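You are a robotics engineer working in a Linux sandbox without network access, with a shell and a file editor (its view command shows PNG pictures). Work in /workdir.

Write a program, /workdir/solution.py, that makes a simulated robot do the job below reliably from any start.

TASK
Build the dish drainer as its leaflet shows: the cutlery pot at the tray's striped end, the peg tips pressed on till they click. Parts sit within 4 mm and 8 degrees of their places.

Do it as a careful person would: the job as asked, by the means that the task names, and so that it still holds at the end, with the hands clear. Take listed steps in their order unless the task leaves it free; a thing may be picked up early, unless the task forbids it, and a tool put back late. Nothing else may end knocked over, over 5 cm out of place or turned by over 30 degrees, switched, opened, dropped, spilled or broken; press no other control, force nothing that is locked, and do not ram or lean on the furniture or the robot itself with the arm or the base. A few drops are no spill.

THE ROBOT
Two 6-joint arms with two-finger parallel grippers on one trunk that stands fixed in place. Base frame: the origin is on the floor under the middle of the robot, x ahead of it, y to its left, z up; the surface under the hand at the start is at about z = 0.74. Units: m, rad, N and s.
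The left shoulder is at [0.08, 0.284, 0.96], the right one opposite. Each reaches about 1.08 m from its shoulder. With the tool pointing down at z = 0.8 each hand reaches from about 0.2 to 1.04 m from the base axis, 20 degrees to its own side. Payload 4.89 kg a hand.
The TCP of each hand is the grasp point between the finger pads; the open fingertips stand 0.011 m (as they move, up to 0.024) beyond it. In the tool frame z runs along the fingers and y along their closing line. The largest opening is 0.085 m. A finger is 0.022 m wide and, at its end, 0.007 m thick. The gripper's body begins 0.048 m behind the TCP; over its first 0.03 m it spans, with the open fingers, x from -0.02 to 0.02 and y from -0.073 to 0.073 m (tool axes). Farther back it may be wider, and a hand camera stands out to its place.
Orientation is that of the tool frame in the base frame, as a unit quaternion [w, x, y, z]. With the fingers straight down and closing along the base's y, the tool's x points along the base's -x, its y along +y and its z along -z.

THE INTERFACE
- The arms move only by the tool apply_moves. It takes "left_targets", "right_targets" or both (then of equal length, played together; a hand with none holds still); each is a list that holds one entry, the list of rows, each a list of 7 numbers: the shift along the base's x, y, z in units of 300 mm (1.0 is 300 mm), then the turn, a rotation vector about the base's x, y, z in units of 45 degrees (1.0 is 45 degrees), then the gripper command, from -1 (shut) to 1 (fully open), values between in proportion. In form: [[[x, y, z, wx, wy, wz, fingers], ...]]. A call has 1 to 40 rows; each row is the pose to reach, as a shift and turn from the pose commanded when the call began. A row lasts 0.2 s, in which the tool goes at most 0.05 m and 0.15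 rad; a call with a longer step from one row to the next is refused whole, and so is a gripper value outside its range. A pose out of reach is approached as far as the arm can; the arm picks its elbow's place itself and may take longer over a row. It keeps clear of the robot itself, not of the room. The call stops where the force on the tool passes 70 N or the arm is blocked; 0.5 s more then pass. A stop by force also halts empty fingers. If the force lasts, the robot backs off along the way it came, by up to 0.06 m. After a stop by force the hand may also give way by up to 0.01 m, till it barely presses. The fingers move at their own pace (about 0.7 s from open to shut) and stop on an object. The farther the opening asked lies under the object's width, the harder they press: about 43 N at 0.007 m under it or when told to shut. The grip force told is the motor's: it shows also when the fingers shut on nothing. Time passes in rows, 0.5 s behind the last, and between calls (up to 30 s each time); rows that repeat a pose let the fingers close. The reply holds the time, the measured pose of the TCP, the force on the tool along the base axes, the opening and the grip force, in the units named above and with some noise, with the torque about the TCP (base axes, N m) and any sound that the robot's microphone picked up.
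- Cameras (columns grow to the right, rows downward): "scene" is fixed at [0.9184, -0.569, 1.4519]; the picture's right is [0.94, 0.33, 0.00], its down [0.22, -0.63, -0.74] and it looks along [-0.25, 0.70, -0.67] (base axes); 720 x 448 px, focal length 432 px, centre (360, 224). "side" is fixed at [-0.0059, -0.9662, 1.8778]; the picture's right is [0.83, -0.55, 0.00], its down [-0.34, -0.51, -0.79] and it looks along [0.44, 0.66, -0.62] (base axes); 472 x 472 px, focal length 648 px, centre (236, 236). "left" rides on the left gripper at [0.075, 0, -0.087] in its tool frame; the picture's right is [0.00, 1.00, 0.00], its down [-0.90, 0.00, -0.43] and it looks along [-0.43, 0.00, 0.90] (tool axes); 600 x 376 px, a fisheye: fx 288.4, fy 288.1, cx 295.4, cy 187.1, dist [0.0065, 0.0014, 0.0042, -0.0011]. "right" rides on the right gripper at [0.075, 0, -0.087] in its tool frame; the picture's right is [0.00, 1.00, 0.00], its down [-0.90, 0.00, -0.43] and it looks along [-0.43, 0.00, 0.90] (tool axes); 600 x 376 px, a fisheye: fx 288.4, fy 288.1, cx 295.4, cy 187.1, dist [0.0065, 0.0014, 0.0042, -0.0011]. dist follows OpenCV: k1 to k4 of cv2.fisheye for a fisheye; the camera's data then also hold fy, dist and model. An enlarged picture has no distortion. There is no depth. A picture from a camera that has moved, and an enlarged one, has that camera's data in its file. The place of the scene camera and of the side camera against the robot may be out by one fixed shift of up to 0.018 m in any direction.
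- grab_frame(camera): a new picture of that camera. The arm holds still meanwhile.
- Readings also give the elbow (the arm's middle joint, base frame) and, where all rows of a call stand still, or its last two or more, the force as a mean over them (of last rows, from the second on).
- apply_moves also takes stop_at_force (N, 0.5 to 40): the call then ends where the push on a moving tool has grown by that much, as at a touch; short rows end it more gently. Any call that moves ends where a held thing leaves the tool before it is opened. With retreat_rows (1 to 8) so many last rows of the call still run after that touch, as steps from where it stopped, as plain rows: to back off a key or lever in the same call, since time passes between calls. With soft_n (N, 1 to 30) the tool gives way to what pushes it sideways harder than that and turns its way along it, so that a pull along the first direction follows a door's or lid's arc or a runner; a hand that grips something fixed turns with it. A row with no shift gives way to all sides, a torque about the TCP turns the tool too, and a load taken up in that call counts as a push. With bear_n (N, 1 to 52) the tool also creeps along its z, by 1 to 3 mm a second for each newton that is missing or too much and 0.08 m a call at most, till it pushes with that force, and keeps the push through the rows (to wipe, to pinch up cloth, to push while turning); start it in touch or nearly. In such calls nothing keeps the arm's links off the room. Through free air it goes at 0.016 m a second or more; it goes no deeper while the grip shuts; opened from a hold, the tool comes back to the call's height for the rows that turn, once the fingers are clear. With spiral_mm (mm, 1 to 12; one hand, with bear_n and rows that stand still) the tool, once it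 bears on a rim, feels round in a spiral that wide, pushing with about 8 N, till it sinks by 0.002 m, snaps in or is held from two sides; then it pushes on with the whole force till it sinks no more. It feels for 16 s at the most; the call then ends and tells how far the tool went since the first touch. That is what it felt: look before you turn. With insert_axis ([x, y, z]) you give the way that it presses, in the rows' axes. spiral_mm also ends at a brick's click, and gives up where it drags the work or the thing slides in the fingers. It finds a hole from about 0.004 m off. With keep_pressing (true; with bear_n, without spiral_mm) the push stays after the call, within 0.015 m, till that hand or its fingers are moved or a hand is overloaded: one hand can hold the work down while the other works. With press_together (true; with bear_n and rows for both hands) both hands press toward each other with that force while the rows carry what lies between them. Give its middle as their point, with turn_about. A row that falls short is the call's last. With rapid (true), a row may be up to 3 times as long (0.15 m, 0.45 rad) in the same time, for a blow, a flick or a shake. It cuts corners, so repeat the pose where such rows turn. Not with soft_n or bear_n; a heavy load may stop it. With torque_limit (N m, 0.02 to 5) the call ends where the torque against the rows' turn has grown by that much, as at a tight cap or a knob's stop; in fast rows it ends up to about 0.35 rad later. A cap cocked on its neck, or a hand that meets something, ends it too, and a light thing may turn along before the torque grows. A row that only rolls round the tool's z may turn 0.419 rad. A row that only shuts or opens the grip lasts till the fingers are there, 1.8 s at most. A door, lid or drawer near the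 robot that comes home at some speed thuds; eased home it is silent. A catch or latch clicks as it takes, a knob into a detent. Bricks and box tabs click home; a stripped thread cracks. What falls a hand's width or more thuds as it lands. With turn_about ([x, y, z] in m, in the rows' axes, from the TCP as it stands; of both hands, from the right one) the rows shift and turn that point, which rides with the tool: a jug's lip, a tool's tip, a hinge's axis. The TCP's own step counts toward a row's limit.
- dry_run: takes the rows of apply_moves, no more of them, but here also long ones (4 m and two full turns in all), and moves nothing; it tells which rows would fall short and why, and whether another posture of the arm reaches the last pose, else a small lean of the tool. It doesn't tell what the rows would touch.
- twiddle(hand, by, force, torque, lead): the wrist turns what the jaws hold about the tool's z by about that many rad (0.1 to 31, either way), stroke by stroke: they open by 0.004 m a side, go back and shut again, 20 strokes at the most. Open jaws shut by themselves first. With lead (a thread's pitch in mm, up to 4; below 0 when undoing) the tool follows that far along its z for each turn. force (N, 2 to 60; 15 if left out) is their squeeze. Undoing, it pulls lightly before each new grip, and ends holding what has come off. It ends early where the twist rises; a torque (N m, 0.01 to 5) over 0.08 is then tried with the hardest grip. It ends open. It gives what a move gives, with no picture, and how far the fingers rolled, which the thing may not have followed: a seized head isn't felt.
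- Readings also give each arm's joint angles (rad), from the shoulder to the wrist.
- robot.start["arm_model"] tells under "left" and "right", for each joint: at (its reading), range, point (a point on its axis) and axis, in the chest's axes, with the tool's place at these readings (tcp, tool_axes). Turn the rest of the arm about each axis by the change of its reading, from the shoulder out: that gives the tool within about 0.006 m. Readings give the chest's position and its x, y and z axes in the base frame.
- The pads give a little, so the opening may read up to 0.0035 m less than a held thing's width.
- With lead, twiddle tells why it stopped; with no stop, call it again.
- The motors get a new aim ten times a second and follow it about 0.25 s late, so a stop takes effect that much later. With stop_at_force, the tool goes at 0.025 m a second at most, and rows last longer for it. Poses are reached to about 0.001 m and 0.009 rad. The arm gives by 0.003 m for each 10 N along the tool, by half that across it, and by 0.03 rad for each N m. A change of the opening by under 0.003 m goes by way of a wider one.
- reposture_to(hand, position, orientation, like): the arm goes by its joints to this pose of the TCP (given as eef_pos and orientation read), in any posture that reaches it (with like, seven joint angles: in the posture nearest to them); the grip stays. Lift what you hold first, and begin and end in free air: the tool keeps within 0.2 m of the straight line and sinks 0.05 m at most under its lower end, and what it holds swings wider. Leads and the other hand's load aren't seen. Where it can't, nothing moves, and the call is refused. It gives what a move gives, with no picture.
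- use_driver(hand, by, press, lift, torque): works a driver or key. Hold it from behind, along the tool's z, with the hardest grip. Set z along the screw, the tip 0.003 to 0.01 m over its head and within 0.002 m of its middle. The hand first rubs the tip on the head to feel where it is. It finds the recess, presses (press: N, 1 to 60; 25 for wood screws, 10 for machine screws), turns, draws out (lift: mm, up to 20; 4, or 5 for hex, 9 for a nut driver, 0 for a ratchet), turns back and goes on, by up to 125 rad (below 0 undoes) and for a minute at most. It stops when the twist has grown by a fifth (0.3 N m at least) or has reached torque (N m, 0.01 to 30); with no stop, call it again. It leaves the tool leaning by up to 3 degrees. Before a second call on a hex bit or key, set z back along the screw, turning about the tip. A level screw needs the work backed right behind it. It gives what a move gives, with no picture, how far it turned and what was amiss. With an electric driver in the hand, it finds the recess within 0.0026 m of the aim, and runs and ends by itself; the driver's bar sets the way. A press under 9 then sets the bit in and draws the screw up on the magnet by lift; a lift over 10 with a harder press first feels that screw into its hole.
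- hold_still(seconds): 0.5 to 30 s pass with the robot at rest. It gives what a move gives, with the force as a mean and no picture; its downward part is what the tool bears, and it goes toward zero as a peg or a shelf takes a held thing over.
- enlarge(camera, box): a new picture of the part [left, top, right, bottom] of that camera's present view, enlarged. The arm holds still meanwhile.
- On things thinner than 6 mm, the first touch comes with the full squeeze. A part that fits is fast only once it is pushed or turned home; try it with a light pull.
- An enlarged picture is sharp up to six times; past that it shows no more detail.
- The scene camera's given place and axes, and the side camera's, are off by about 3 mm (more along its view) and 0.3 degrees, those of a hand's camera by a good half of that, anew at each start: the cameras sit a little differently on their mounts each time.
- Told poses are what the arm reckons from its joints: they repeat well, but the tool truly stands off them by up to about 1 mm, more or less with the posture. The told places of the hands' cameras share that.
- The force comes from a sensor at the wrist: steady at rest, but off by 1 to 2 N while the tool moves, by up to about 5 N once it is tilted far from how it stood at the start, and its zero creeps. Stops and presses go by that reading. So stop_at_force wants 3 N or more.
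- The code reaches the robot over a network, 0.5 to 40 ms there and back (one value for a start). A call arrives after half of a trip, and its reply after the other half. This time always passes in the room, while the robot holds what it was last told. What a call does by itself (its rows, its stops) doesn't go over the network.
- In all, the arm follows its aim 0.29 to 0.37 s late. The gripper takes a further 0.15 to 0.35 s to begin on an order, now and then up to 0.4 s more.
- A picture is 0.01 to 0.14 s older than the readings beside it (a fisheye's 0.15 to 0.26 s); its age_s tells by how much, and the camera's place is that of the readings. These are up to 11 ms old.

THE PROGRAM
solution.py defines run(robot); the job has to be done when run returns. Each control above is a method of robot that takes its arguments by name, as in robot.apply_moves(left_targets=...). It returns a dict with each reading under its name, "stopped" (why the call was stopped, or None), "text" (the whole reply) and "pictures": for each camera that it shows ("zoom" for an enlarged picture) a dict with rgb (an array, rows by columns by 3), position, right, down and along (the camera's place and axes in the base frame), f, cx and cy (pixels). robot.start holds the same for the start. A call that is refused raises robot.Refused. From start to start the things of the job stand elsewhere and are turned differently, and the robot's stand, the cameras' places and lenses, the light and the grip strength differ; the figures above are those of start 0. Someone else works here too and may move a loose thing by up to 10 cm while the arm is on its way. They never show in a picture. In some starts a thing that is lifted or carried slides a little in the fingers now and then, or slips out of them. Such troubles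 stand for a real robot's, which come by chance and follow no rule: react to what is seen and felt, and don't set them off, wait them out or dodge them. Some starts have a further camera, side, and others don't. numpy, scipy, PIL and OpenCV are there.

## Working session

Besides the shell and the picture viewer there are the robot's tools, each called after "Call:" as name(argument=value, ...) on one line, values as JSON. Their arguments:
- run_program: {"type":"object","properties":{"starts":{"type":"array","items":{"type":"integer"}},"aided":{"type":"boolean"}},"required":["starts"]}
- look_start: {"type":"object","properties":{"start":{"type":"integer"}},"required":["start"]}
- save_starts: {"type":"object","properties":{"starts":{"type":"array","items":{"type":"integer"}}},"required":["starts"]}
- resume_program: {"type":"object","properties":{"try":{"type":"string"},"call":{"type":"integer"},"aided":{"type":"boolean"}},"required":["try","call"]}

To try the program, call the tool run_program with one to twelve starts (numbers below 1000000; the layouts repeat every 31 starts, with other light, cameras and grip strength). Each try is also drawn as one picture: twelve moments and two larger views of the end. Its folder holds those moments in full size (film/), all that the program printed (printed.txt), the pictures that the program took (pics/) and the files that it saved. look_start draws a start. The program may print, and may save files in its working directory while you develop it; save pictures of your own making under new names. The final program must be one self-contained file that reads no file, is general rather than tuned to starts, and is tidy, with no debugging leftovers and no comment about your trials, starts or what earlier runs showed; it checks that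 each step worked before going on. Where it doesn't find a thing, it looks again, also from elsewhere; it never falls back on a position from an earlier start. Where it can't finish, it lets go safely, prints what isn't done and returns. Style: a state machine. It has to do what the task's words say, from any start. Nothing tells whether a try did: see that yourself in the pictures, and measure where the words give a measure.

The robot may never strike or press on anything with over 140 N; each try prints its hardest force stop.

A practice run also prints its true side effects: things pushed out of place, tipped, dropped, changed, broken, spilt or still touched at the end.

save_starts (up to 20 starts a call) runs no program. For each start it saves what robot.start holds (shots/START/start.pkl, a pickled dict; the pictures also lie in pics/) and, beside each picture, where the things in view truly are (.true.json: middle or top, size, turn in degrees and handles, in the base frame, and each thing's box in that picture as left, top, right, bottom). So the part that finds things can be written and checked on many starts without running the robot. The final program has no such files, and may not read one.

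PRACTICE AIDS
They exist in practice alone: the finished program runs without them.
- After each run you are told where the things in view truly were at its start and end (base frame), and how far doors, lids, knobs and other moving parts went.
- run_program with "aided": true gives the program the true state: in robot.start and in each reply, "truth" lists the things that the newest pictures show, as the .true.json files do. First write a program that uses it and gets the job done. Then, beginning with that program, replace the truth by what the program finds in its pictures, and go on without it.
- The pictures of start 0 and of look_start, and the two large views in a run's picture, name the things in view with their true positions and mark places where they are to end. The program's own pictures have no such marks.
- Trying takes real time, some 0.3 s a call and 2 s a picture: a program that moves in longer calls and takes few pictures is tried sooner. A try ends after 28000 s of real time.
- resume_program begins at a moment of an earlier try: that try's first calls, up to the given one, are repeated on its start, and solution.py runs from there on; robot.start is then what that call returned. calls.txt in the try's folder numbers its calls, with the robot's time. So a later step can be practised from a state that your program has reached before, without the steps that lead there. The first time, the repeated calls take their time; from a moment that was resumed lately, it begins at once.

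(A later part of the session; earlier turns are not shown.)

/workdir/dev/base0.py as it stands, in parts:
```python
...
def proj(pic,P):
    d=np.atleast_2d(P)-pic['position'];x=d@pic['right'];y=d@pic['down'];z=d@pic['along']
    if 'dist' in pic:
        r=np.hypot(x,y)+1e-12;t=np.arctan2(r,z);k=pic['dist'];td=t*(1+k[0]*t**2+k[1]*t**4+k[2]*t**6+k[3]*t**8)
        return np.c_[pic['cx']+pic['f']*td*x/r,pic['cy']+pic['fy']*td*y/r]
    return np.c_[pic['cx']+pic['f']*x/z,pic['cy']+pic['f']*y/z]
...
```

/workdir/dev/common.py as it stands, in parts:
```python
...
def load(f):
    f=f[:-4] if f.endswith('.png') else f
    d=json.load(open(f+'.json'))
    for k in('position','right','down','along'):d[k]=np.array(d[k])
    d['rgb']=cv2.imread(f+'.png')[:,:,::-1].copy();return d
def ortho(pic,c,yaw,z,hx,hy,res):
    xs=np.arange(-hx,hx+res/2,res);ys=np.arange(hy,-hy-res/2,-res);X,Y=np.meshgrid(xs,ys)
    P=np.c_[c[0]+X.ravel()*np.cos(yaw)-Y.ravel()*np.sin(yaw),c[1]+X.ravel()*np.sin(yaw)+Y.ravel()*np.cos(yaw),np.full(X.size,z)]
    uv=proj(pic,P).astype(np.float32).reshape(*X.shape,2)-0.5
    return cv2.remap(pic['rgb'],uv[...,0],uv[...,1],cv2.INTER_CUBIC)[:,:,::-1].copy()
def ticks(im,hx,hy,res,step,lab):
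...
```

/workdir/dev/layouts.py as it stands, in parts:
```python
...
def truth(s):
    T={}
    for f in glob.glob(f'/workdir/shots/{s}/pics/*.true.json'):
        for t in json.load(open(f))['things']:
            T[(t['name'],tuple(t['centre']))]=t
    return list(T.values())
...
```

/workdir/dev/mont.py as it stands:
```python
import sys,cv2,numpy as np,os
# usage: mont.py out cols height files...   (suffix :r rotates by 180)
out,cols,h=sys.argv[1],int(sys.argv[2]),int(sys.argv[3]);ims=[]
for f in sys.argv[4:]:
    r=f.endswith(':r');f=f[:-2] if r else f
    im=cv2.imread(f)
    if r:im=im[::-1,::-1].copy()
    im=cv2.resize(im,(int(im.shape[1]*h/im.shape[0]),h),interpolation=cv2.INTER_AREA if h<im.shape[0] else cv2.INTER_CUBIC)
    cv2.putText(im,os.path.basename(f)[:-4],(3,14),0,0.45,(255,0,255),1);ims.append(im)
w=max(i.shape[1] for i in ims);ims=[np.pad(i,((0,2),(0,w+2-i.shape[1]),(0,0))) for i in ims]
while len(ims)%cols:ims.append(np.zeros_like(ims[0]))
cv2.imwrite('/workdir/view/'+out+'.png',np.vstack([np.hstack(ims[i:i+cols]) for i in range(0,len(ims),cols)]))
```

View /workdir/view/a.png

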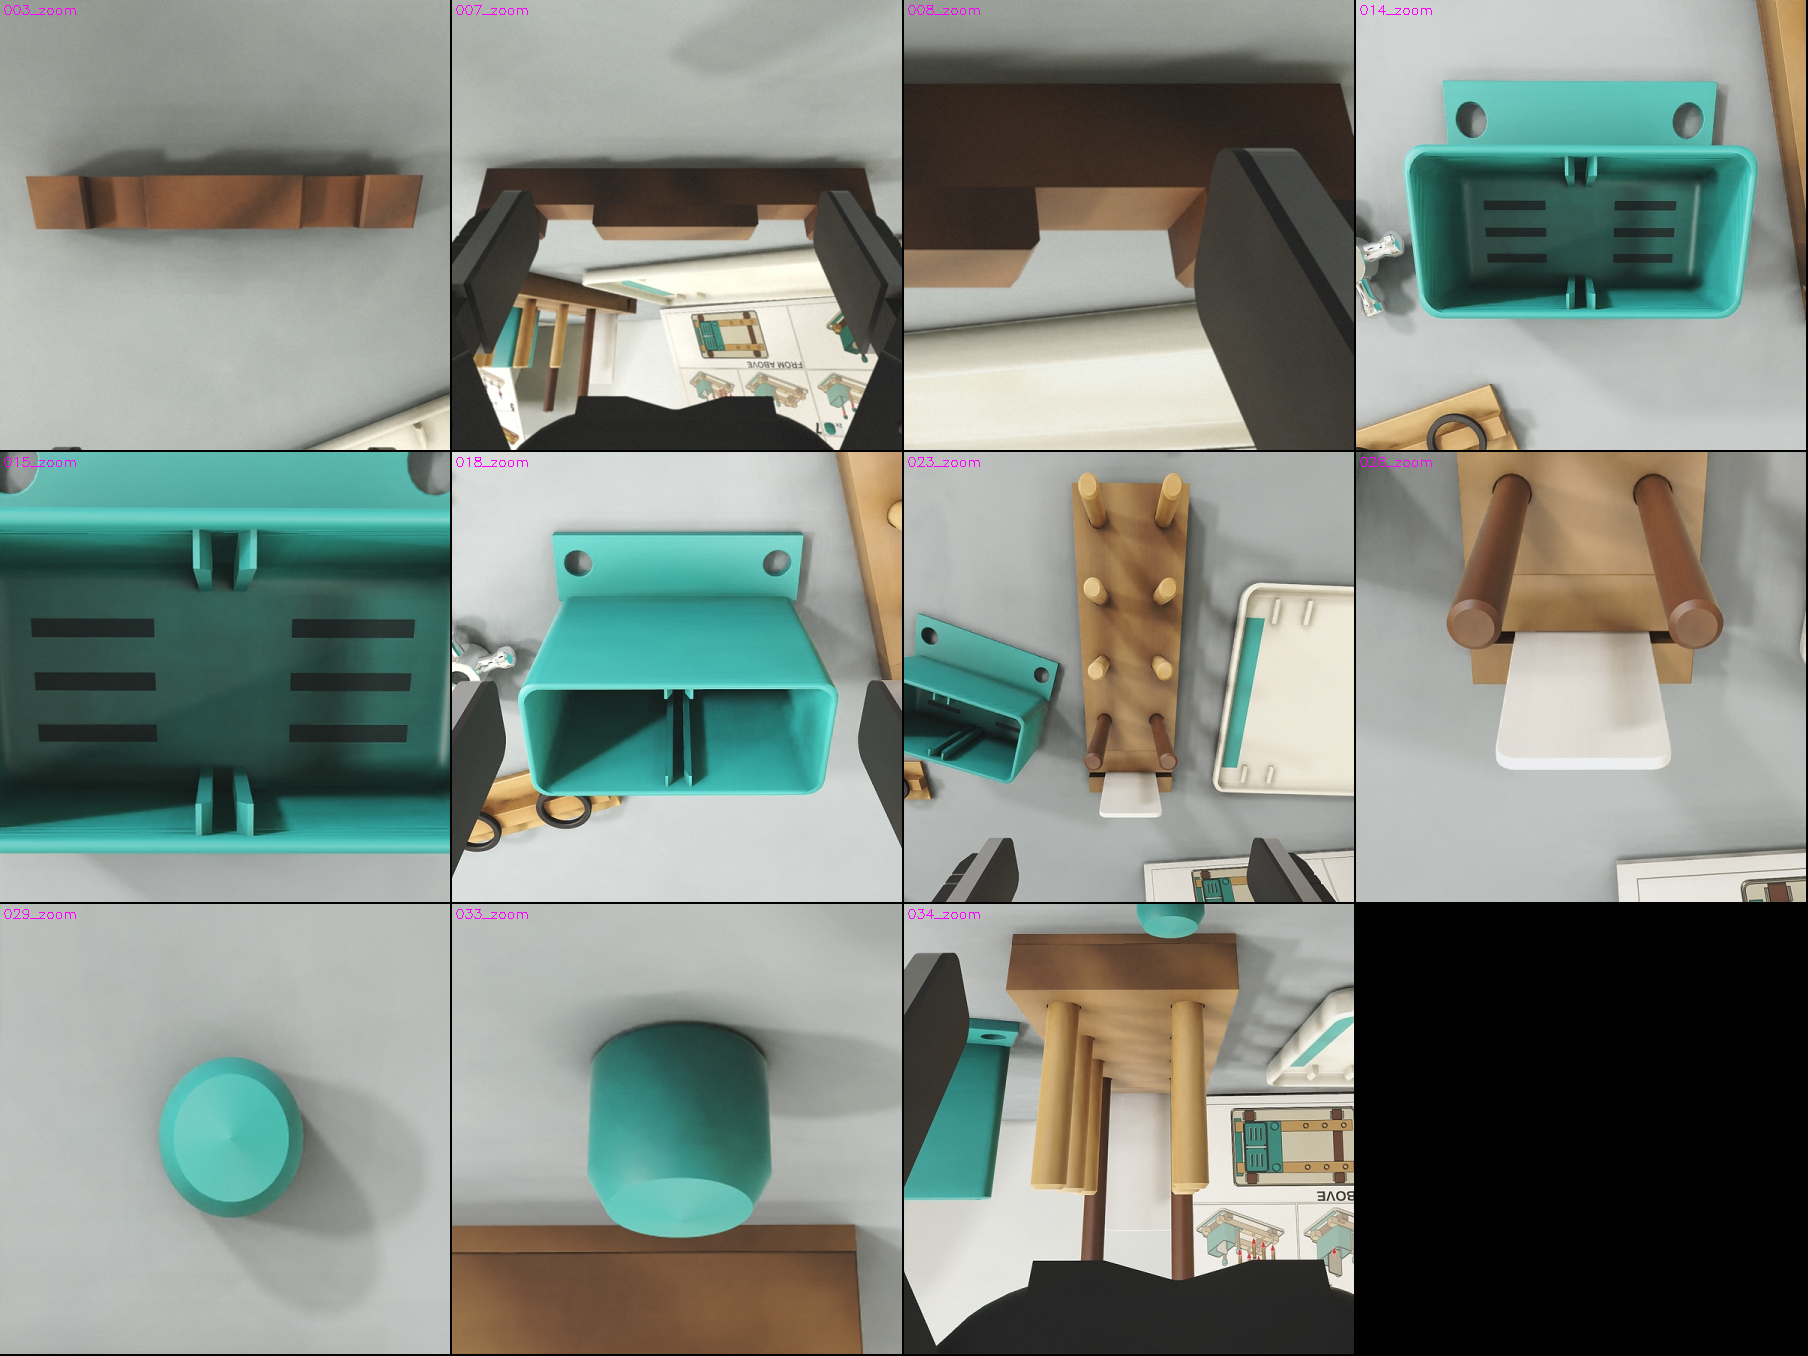

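```bash
cd /workdir; cat >> dev/common.py <<'E'
def plane(pic,o,ex,ey,hx,hy,res):
    xs=np.arange(-hx,hx+res/2,res);ys=np.arange(hy,-hy-res/2,-res);X,Y=np.meshgrid(xs,ys)
    P=np.array(o)+X.reshape(-1,1)*np.array(ex)+Y.reshape(-1,1)*np.array(ey)
    uv=proj(pic,P).astype(np.float32).reshape(*X.shape,2)-0.5
    return cv2.remap(pic['rgb'],uv[...,0],uv[...,1],cv2.INTER_CUBIC)[:,:,::-1].copy()
def stack(ims,out):
    w=max(i.shape[1] for i in ims);cv2.imwrite(f'/workdir/view/{out}.png',np.vstack([np.pad(i,((0,2),(0,w-i.shape[1]),(0,0))) for i in ims]))
def row(ims):
    h=max(i.shape[0] for i in ims);return np.hstack([np.pad(i,((0,h-i.shape[0]),(0,2),(0,0))) for i in ims])
E
python3 - <<'E'
import sys;sys.path.insert(0,'dev')
from common import *
D='runs/005_start2/pics/'
ims=[]
for n in ('039','043','048','052','057'):
    hx=0.11 if n=='039' else 0.08
    ims.append(ticks(plane(load(D+n+'_zoom'),[0.4997,-0.2,0.88],[1,0,0],[0,0,1],hx,0.12,0.0005),hx,0.12,0.0005,0.005,4))
stack([row(ims),row([cv2.imread(f) for f in sorted(glob.glob(D+'*right.png'))[-4:-1]])],'a')
E
```

```text
(no output)
```

View /workdir/view/a.png

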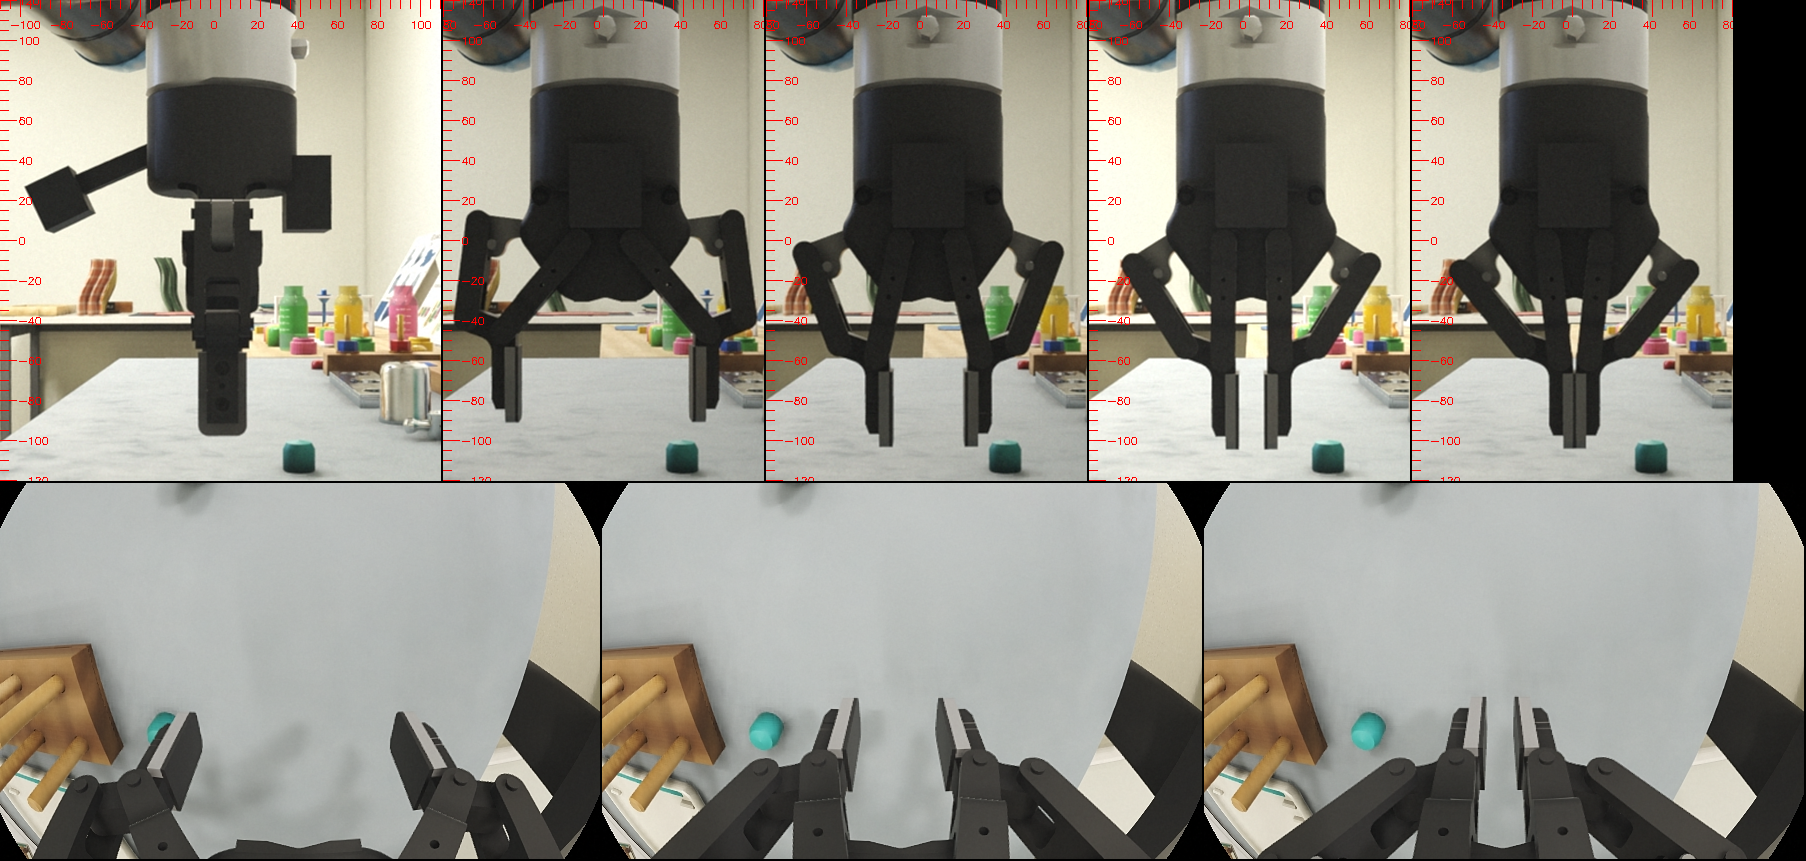

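```bash
cd /workdir; python3 - <<'E'
import sys;sys.path.insert(0,'dev')
from common import *
D='runs/005_start2/pics/';D4='runs/004_start2/pics/'
def O(f,c,yaw,z,hx,hy,res,st=0.002,lab=5):return ticks(ortho(load(f),c,np.radians(yaw),z,hx,hy,res),hx,hy,res,st,lab)
def V(f,o,yaw,hx,hy,res,st=0.001,lab=5):
    a=np.radians(yaw);return ticks(plane(load(f),o,[np.cos(a),np.sin(a),0],[0,0,1],hx,hy,res),hx,hy,res,st,lab)
a=np.radians(-28)
ims=[O(D4+'023_zoom',[0.753,0.271],9,0.766,0.15,0.02,0.0002),
 O(D4+'017_zoom',[0.791,0.058],-92,0.744,0.15,0.1,0.0002)[600:],
 row([O(D+'003_zoom',[0.536,0.103],62,0.768,0.095,0.02,0.0002),O(D+'029_zoom',[0.586,-0.165],0,0.759,0.012,0.01,0.0001),V(D+'033_zoom',[0.586,-0.165,0.75],-90,0.012,0.012,0.0001)]),
 V(D+'007_zoom',[0.536-0.011*np.cos(a),0.103-0.011*np.sin(a),0.755],62,0.095,0.02,0.000125),
 row([O(D+'014_zoom',[0.777,-0.321],-109,0.744,0.07,0.05,0.0002),O(D+'015_zoom',[0.777,-0.321],-109,0.825,0.035,0.05,0.0001,0.001)[:700]])]
stack(ims,'a')
E
```

```text
(no output)
```

View /workdir/view/a.png

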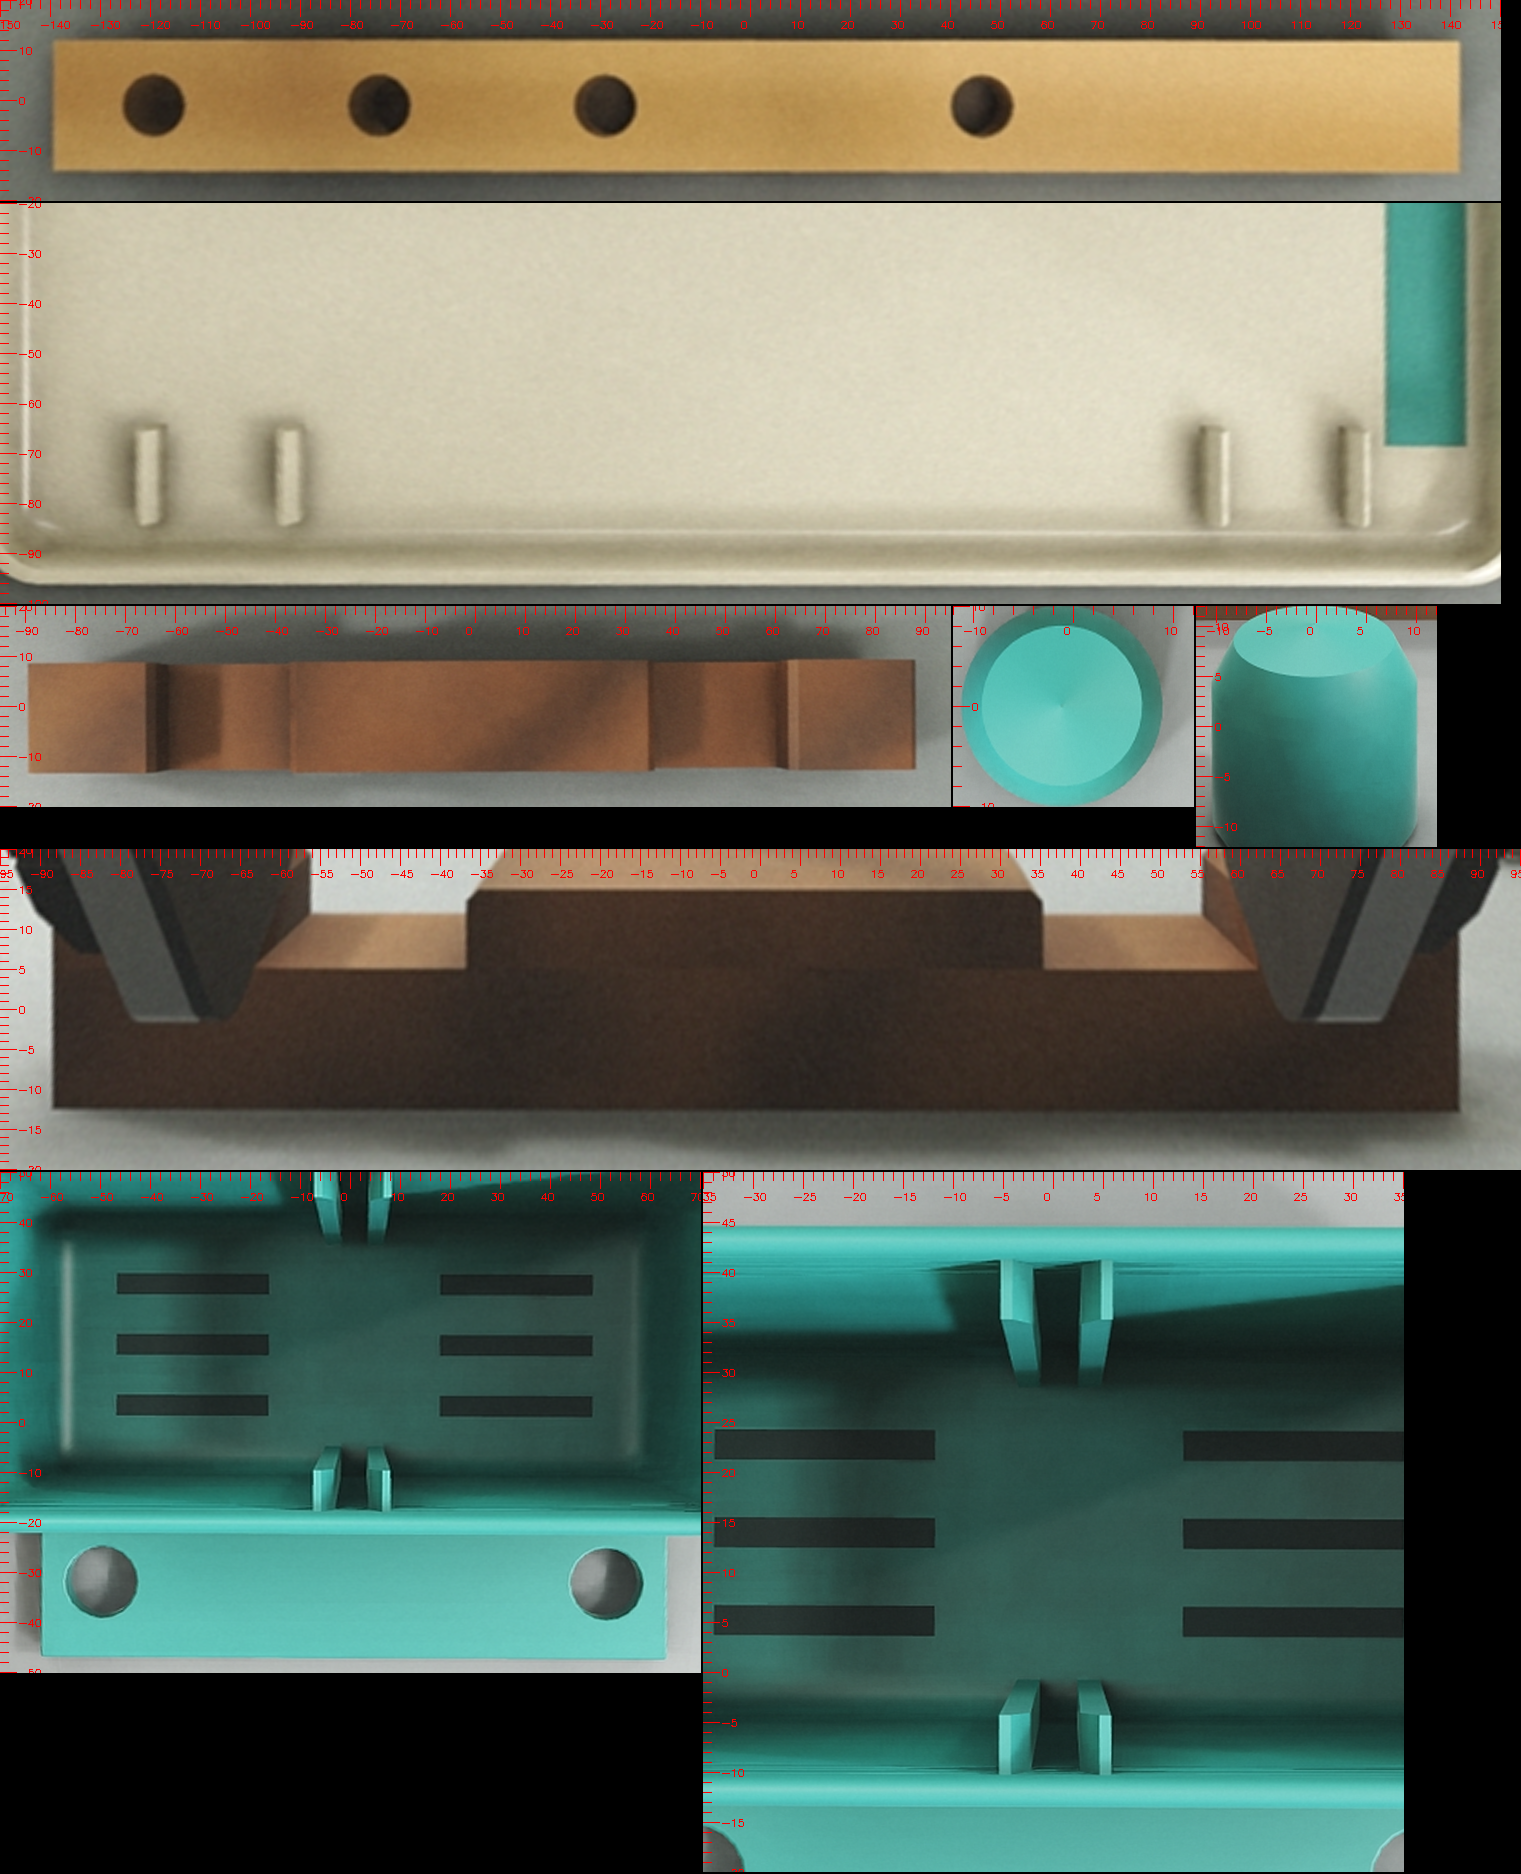

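```bash
cd /workdir
python3 - <<'E'
import sys;sys.path.insert(0,'dev')
from common import *
np.set_printoptions(precision=2,suppress=True)
S={}
for s in range(31):
    T=truth(s)
    for cam in('left','right'):
        p=load(f'shots/{s}/pics/000_{cam}');im=cv2.GaussianBlur(p['rgb'].astype(np.float32),(0,0),0.7)+8
        L=np.log(im);ab=np.dstack([L[...,0]-L[...,1],L[...,1]-L[...,2],L[...,1]])
        sub=ab[20:220,100:500].reshape(-1,3);med=np.median(sub[np.hypot(sub[:,0],sub[:,1])<0.25],0);S.setdefault('median',[]).append(med)
        def add(n,P):
            for u,v in proj(p,P):
                if 40<u<560 and 5<v<222:S.setdefault(n,[]).append(ab[int(v),int(u)]-med)
        for t in T:
            a=np.radians(t['yaw']);R=np.array([[np.cos(a),-np.sin(a),0],[np.sin(a),np.cos(a),0],[0,0,1]]);c=np.r_[t['centre'][:2],t['foot_top_z'][1]]
            W=lambda q:c+np.array(q)/1000@R.T
            n=t['name']
            if n=='drilled rail':add(n,W([[x,0,0] for x in(-97,-52,5,80,120)]))
            if n=='notched bearer':add(n,W([[0,y,0] for y in(-77,-20,0,20,77)]))
            if n in('short peg','long peg','peg tip'):add(n,W([[0,0,-2]]))
            if n=='pot divider':add(n,W([[0,0,-15]]));add('block',W([[0,-220,-80],[0,-180,-80]]))
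            if n=='enamel drainer tray':add(n,W([[0,0,-10],[60,40,-10]]));add('stripe',W([[134,0,-10],[134,40,-10]]))
for k,v in S.items():
    v=np.array(v);print(k,len(v));print('  ',*[np.percentile(x,[1,10,50,90,99]) for x in (v[:,0],v[:,1],v[:,2])],np.percentile(np.degrees(np.arctan2(v[:,1],v[:,0])),[1,10,50,90,99]))
E
python3 dev/mont.py a 3 376 shots/{1,5,9,13,17,22}/pics/000_left.png shots/{1,9,13,20,25,27}/pics/000_right.png
```

```text
median 62
   [-0.09 -0.05 -0.01  0.04  0.06] [-0.02  0.01  0.05  0.09  0.11] [4.98 5.1  5.27 5.41 5.51] [-169.65   56.8    94.17  157.73  176.49]
enamel drainer tray 70
   [-0.03 -0.02  0.03  0.05  0.06] [-0.07 -0.05  0.01  0.06  0.07] [0.04 0.14 0.28 0.43 0.47] [-154.45  -90.38   19.58   67.45  175.16]
stripe 74
   [-0.8  -0.77 -0.56 -0.43 -0.17] [0.01 0.03 0.05 0.08 0.11] [-0.25 -0.14 -0.03  0.18  0.21] [155.89 173.74 175.22 176.73 178.31]
notched bearer 180
   [0.26 0.31 0.36 0.4  0.43] [0.16 0.22 0.29 0.36 0.41] [-0.9  -0.75 -0.6  -0.42 -0.18] [28.6  33.36 38.25 45.14 50.87]
drilled rail 203
   [0.1  0.14 0.18 0.23 0.25] [0.15 0.27 0.37 0.48 0.54] [-0.23 -0.16  0.02  0.15  0.23] [57.13 59.76 63.36 67.32 70.97]
block 78
   [0.12 0.19 0.24 0.3  0.32] [0.12 0.22 0.34 0.43 0.49] [-0.49 -0.42 -0.28 -0.07  0.06] [43.32 48.73 54.94 57.94 60.72]
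peg tip 43
   [-0.84 -0.79 -0.59 -0.4  -0.28] [-0.01  0.02  0.04  0.05  0.06] [-0.08 -0.02  0.04  0.16  0.27] [-179.2   175.24  176.51  177.23  178.63]
short peg 111
   [0.01 0.09 0.15 0.2  0.23] [0.1  0.19 0.3  0.39 0.51] [-0.34 -0.04  0.03  0.14  0.27] [50.57 59.36 63.33 71.9  85.63]
long peg 6
   [-0.23 -0.06  0.28  0.33  0.33] [0.11 0.11 0.2  0.21 0.23] [-0.62 -0.61 -0.54 -0.27 -0.15] [ 30.9   31.42  36.95 100.19 151.23]
pot divider 1
   [0.06 0.06 0.06 0.06 0.06] [0.05 0.05 0.05 0.05 0.05] [0.19 0.19 0.19 0.19 0.19] [42.01 42.01 42.01 42.01 42.01]
```

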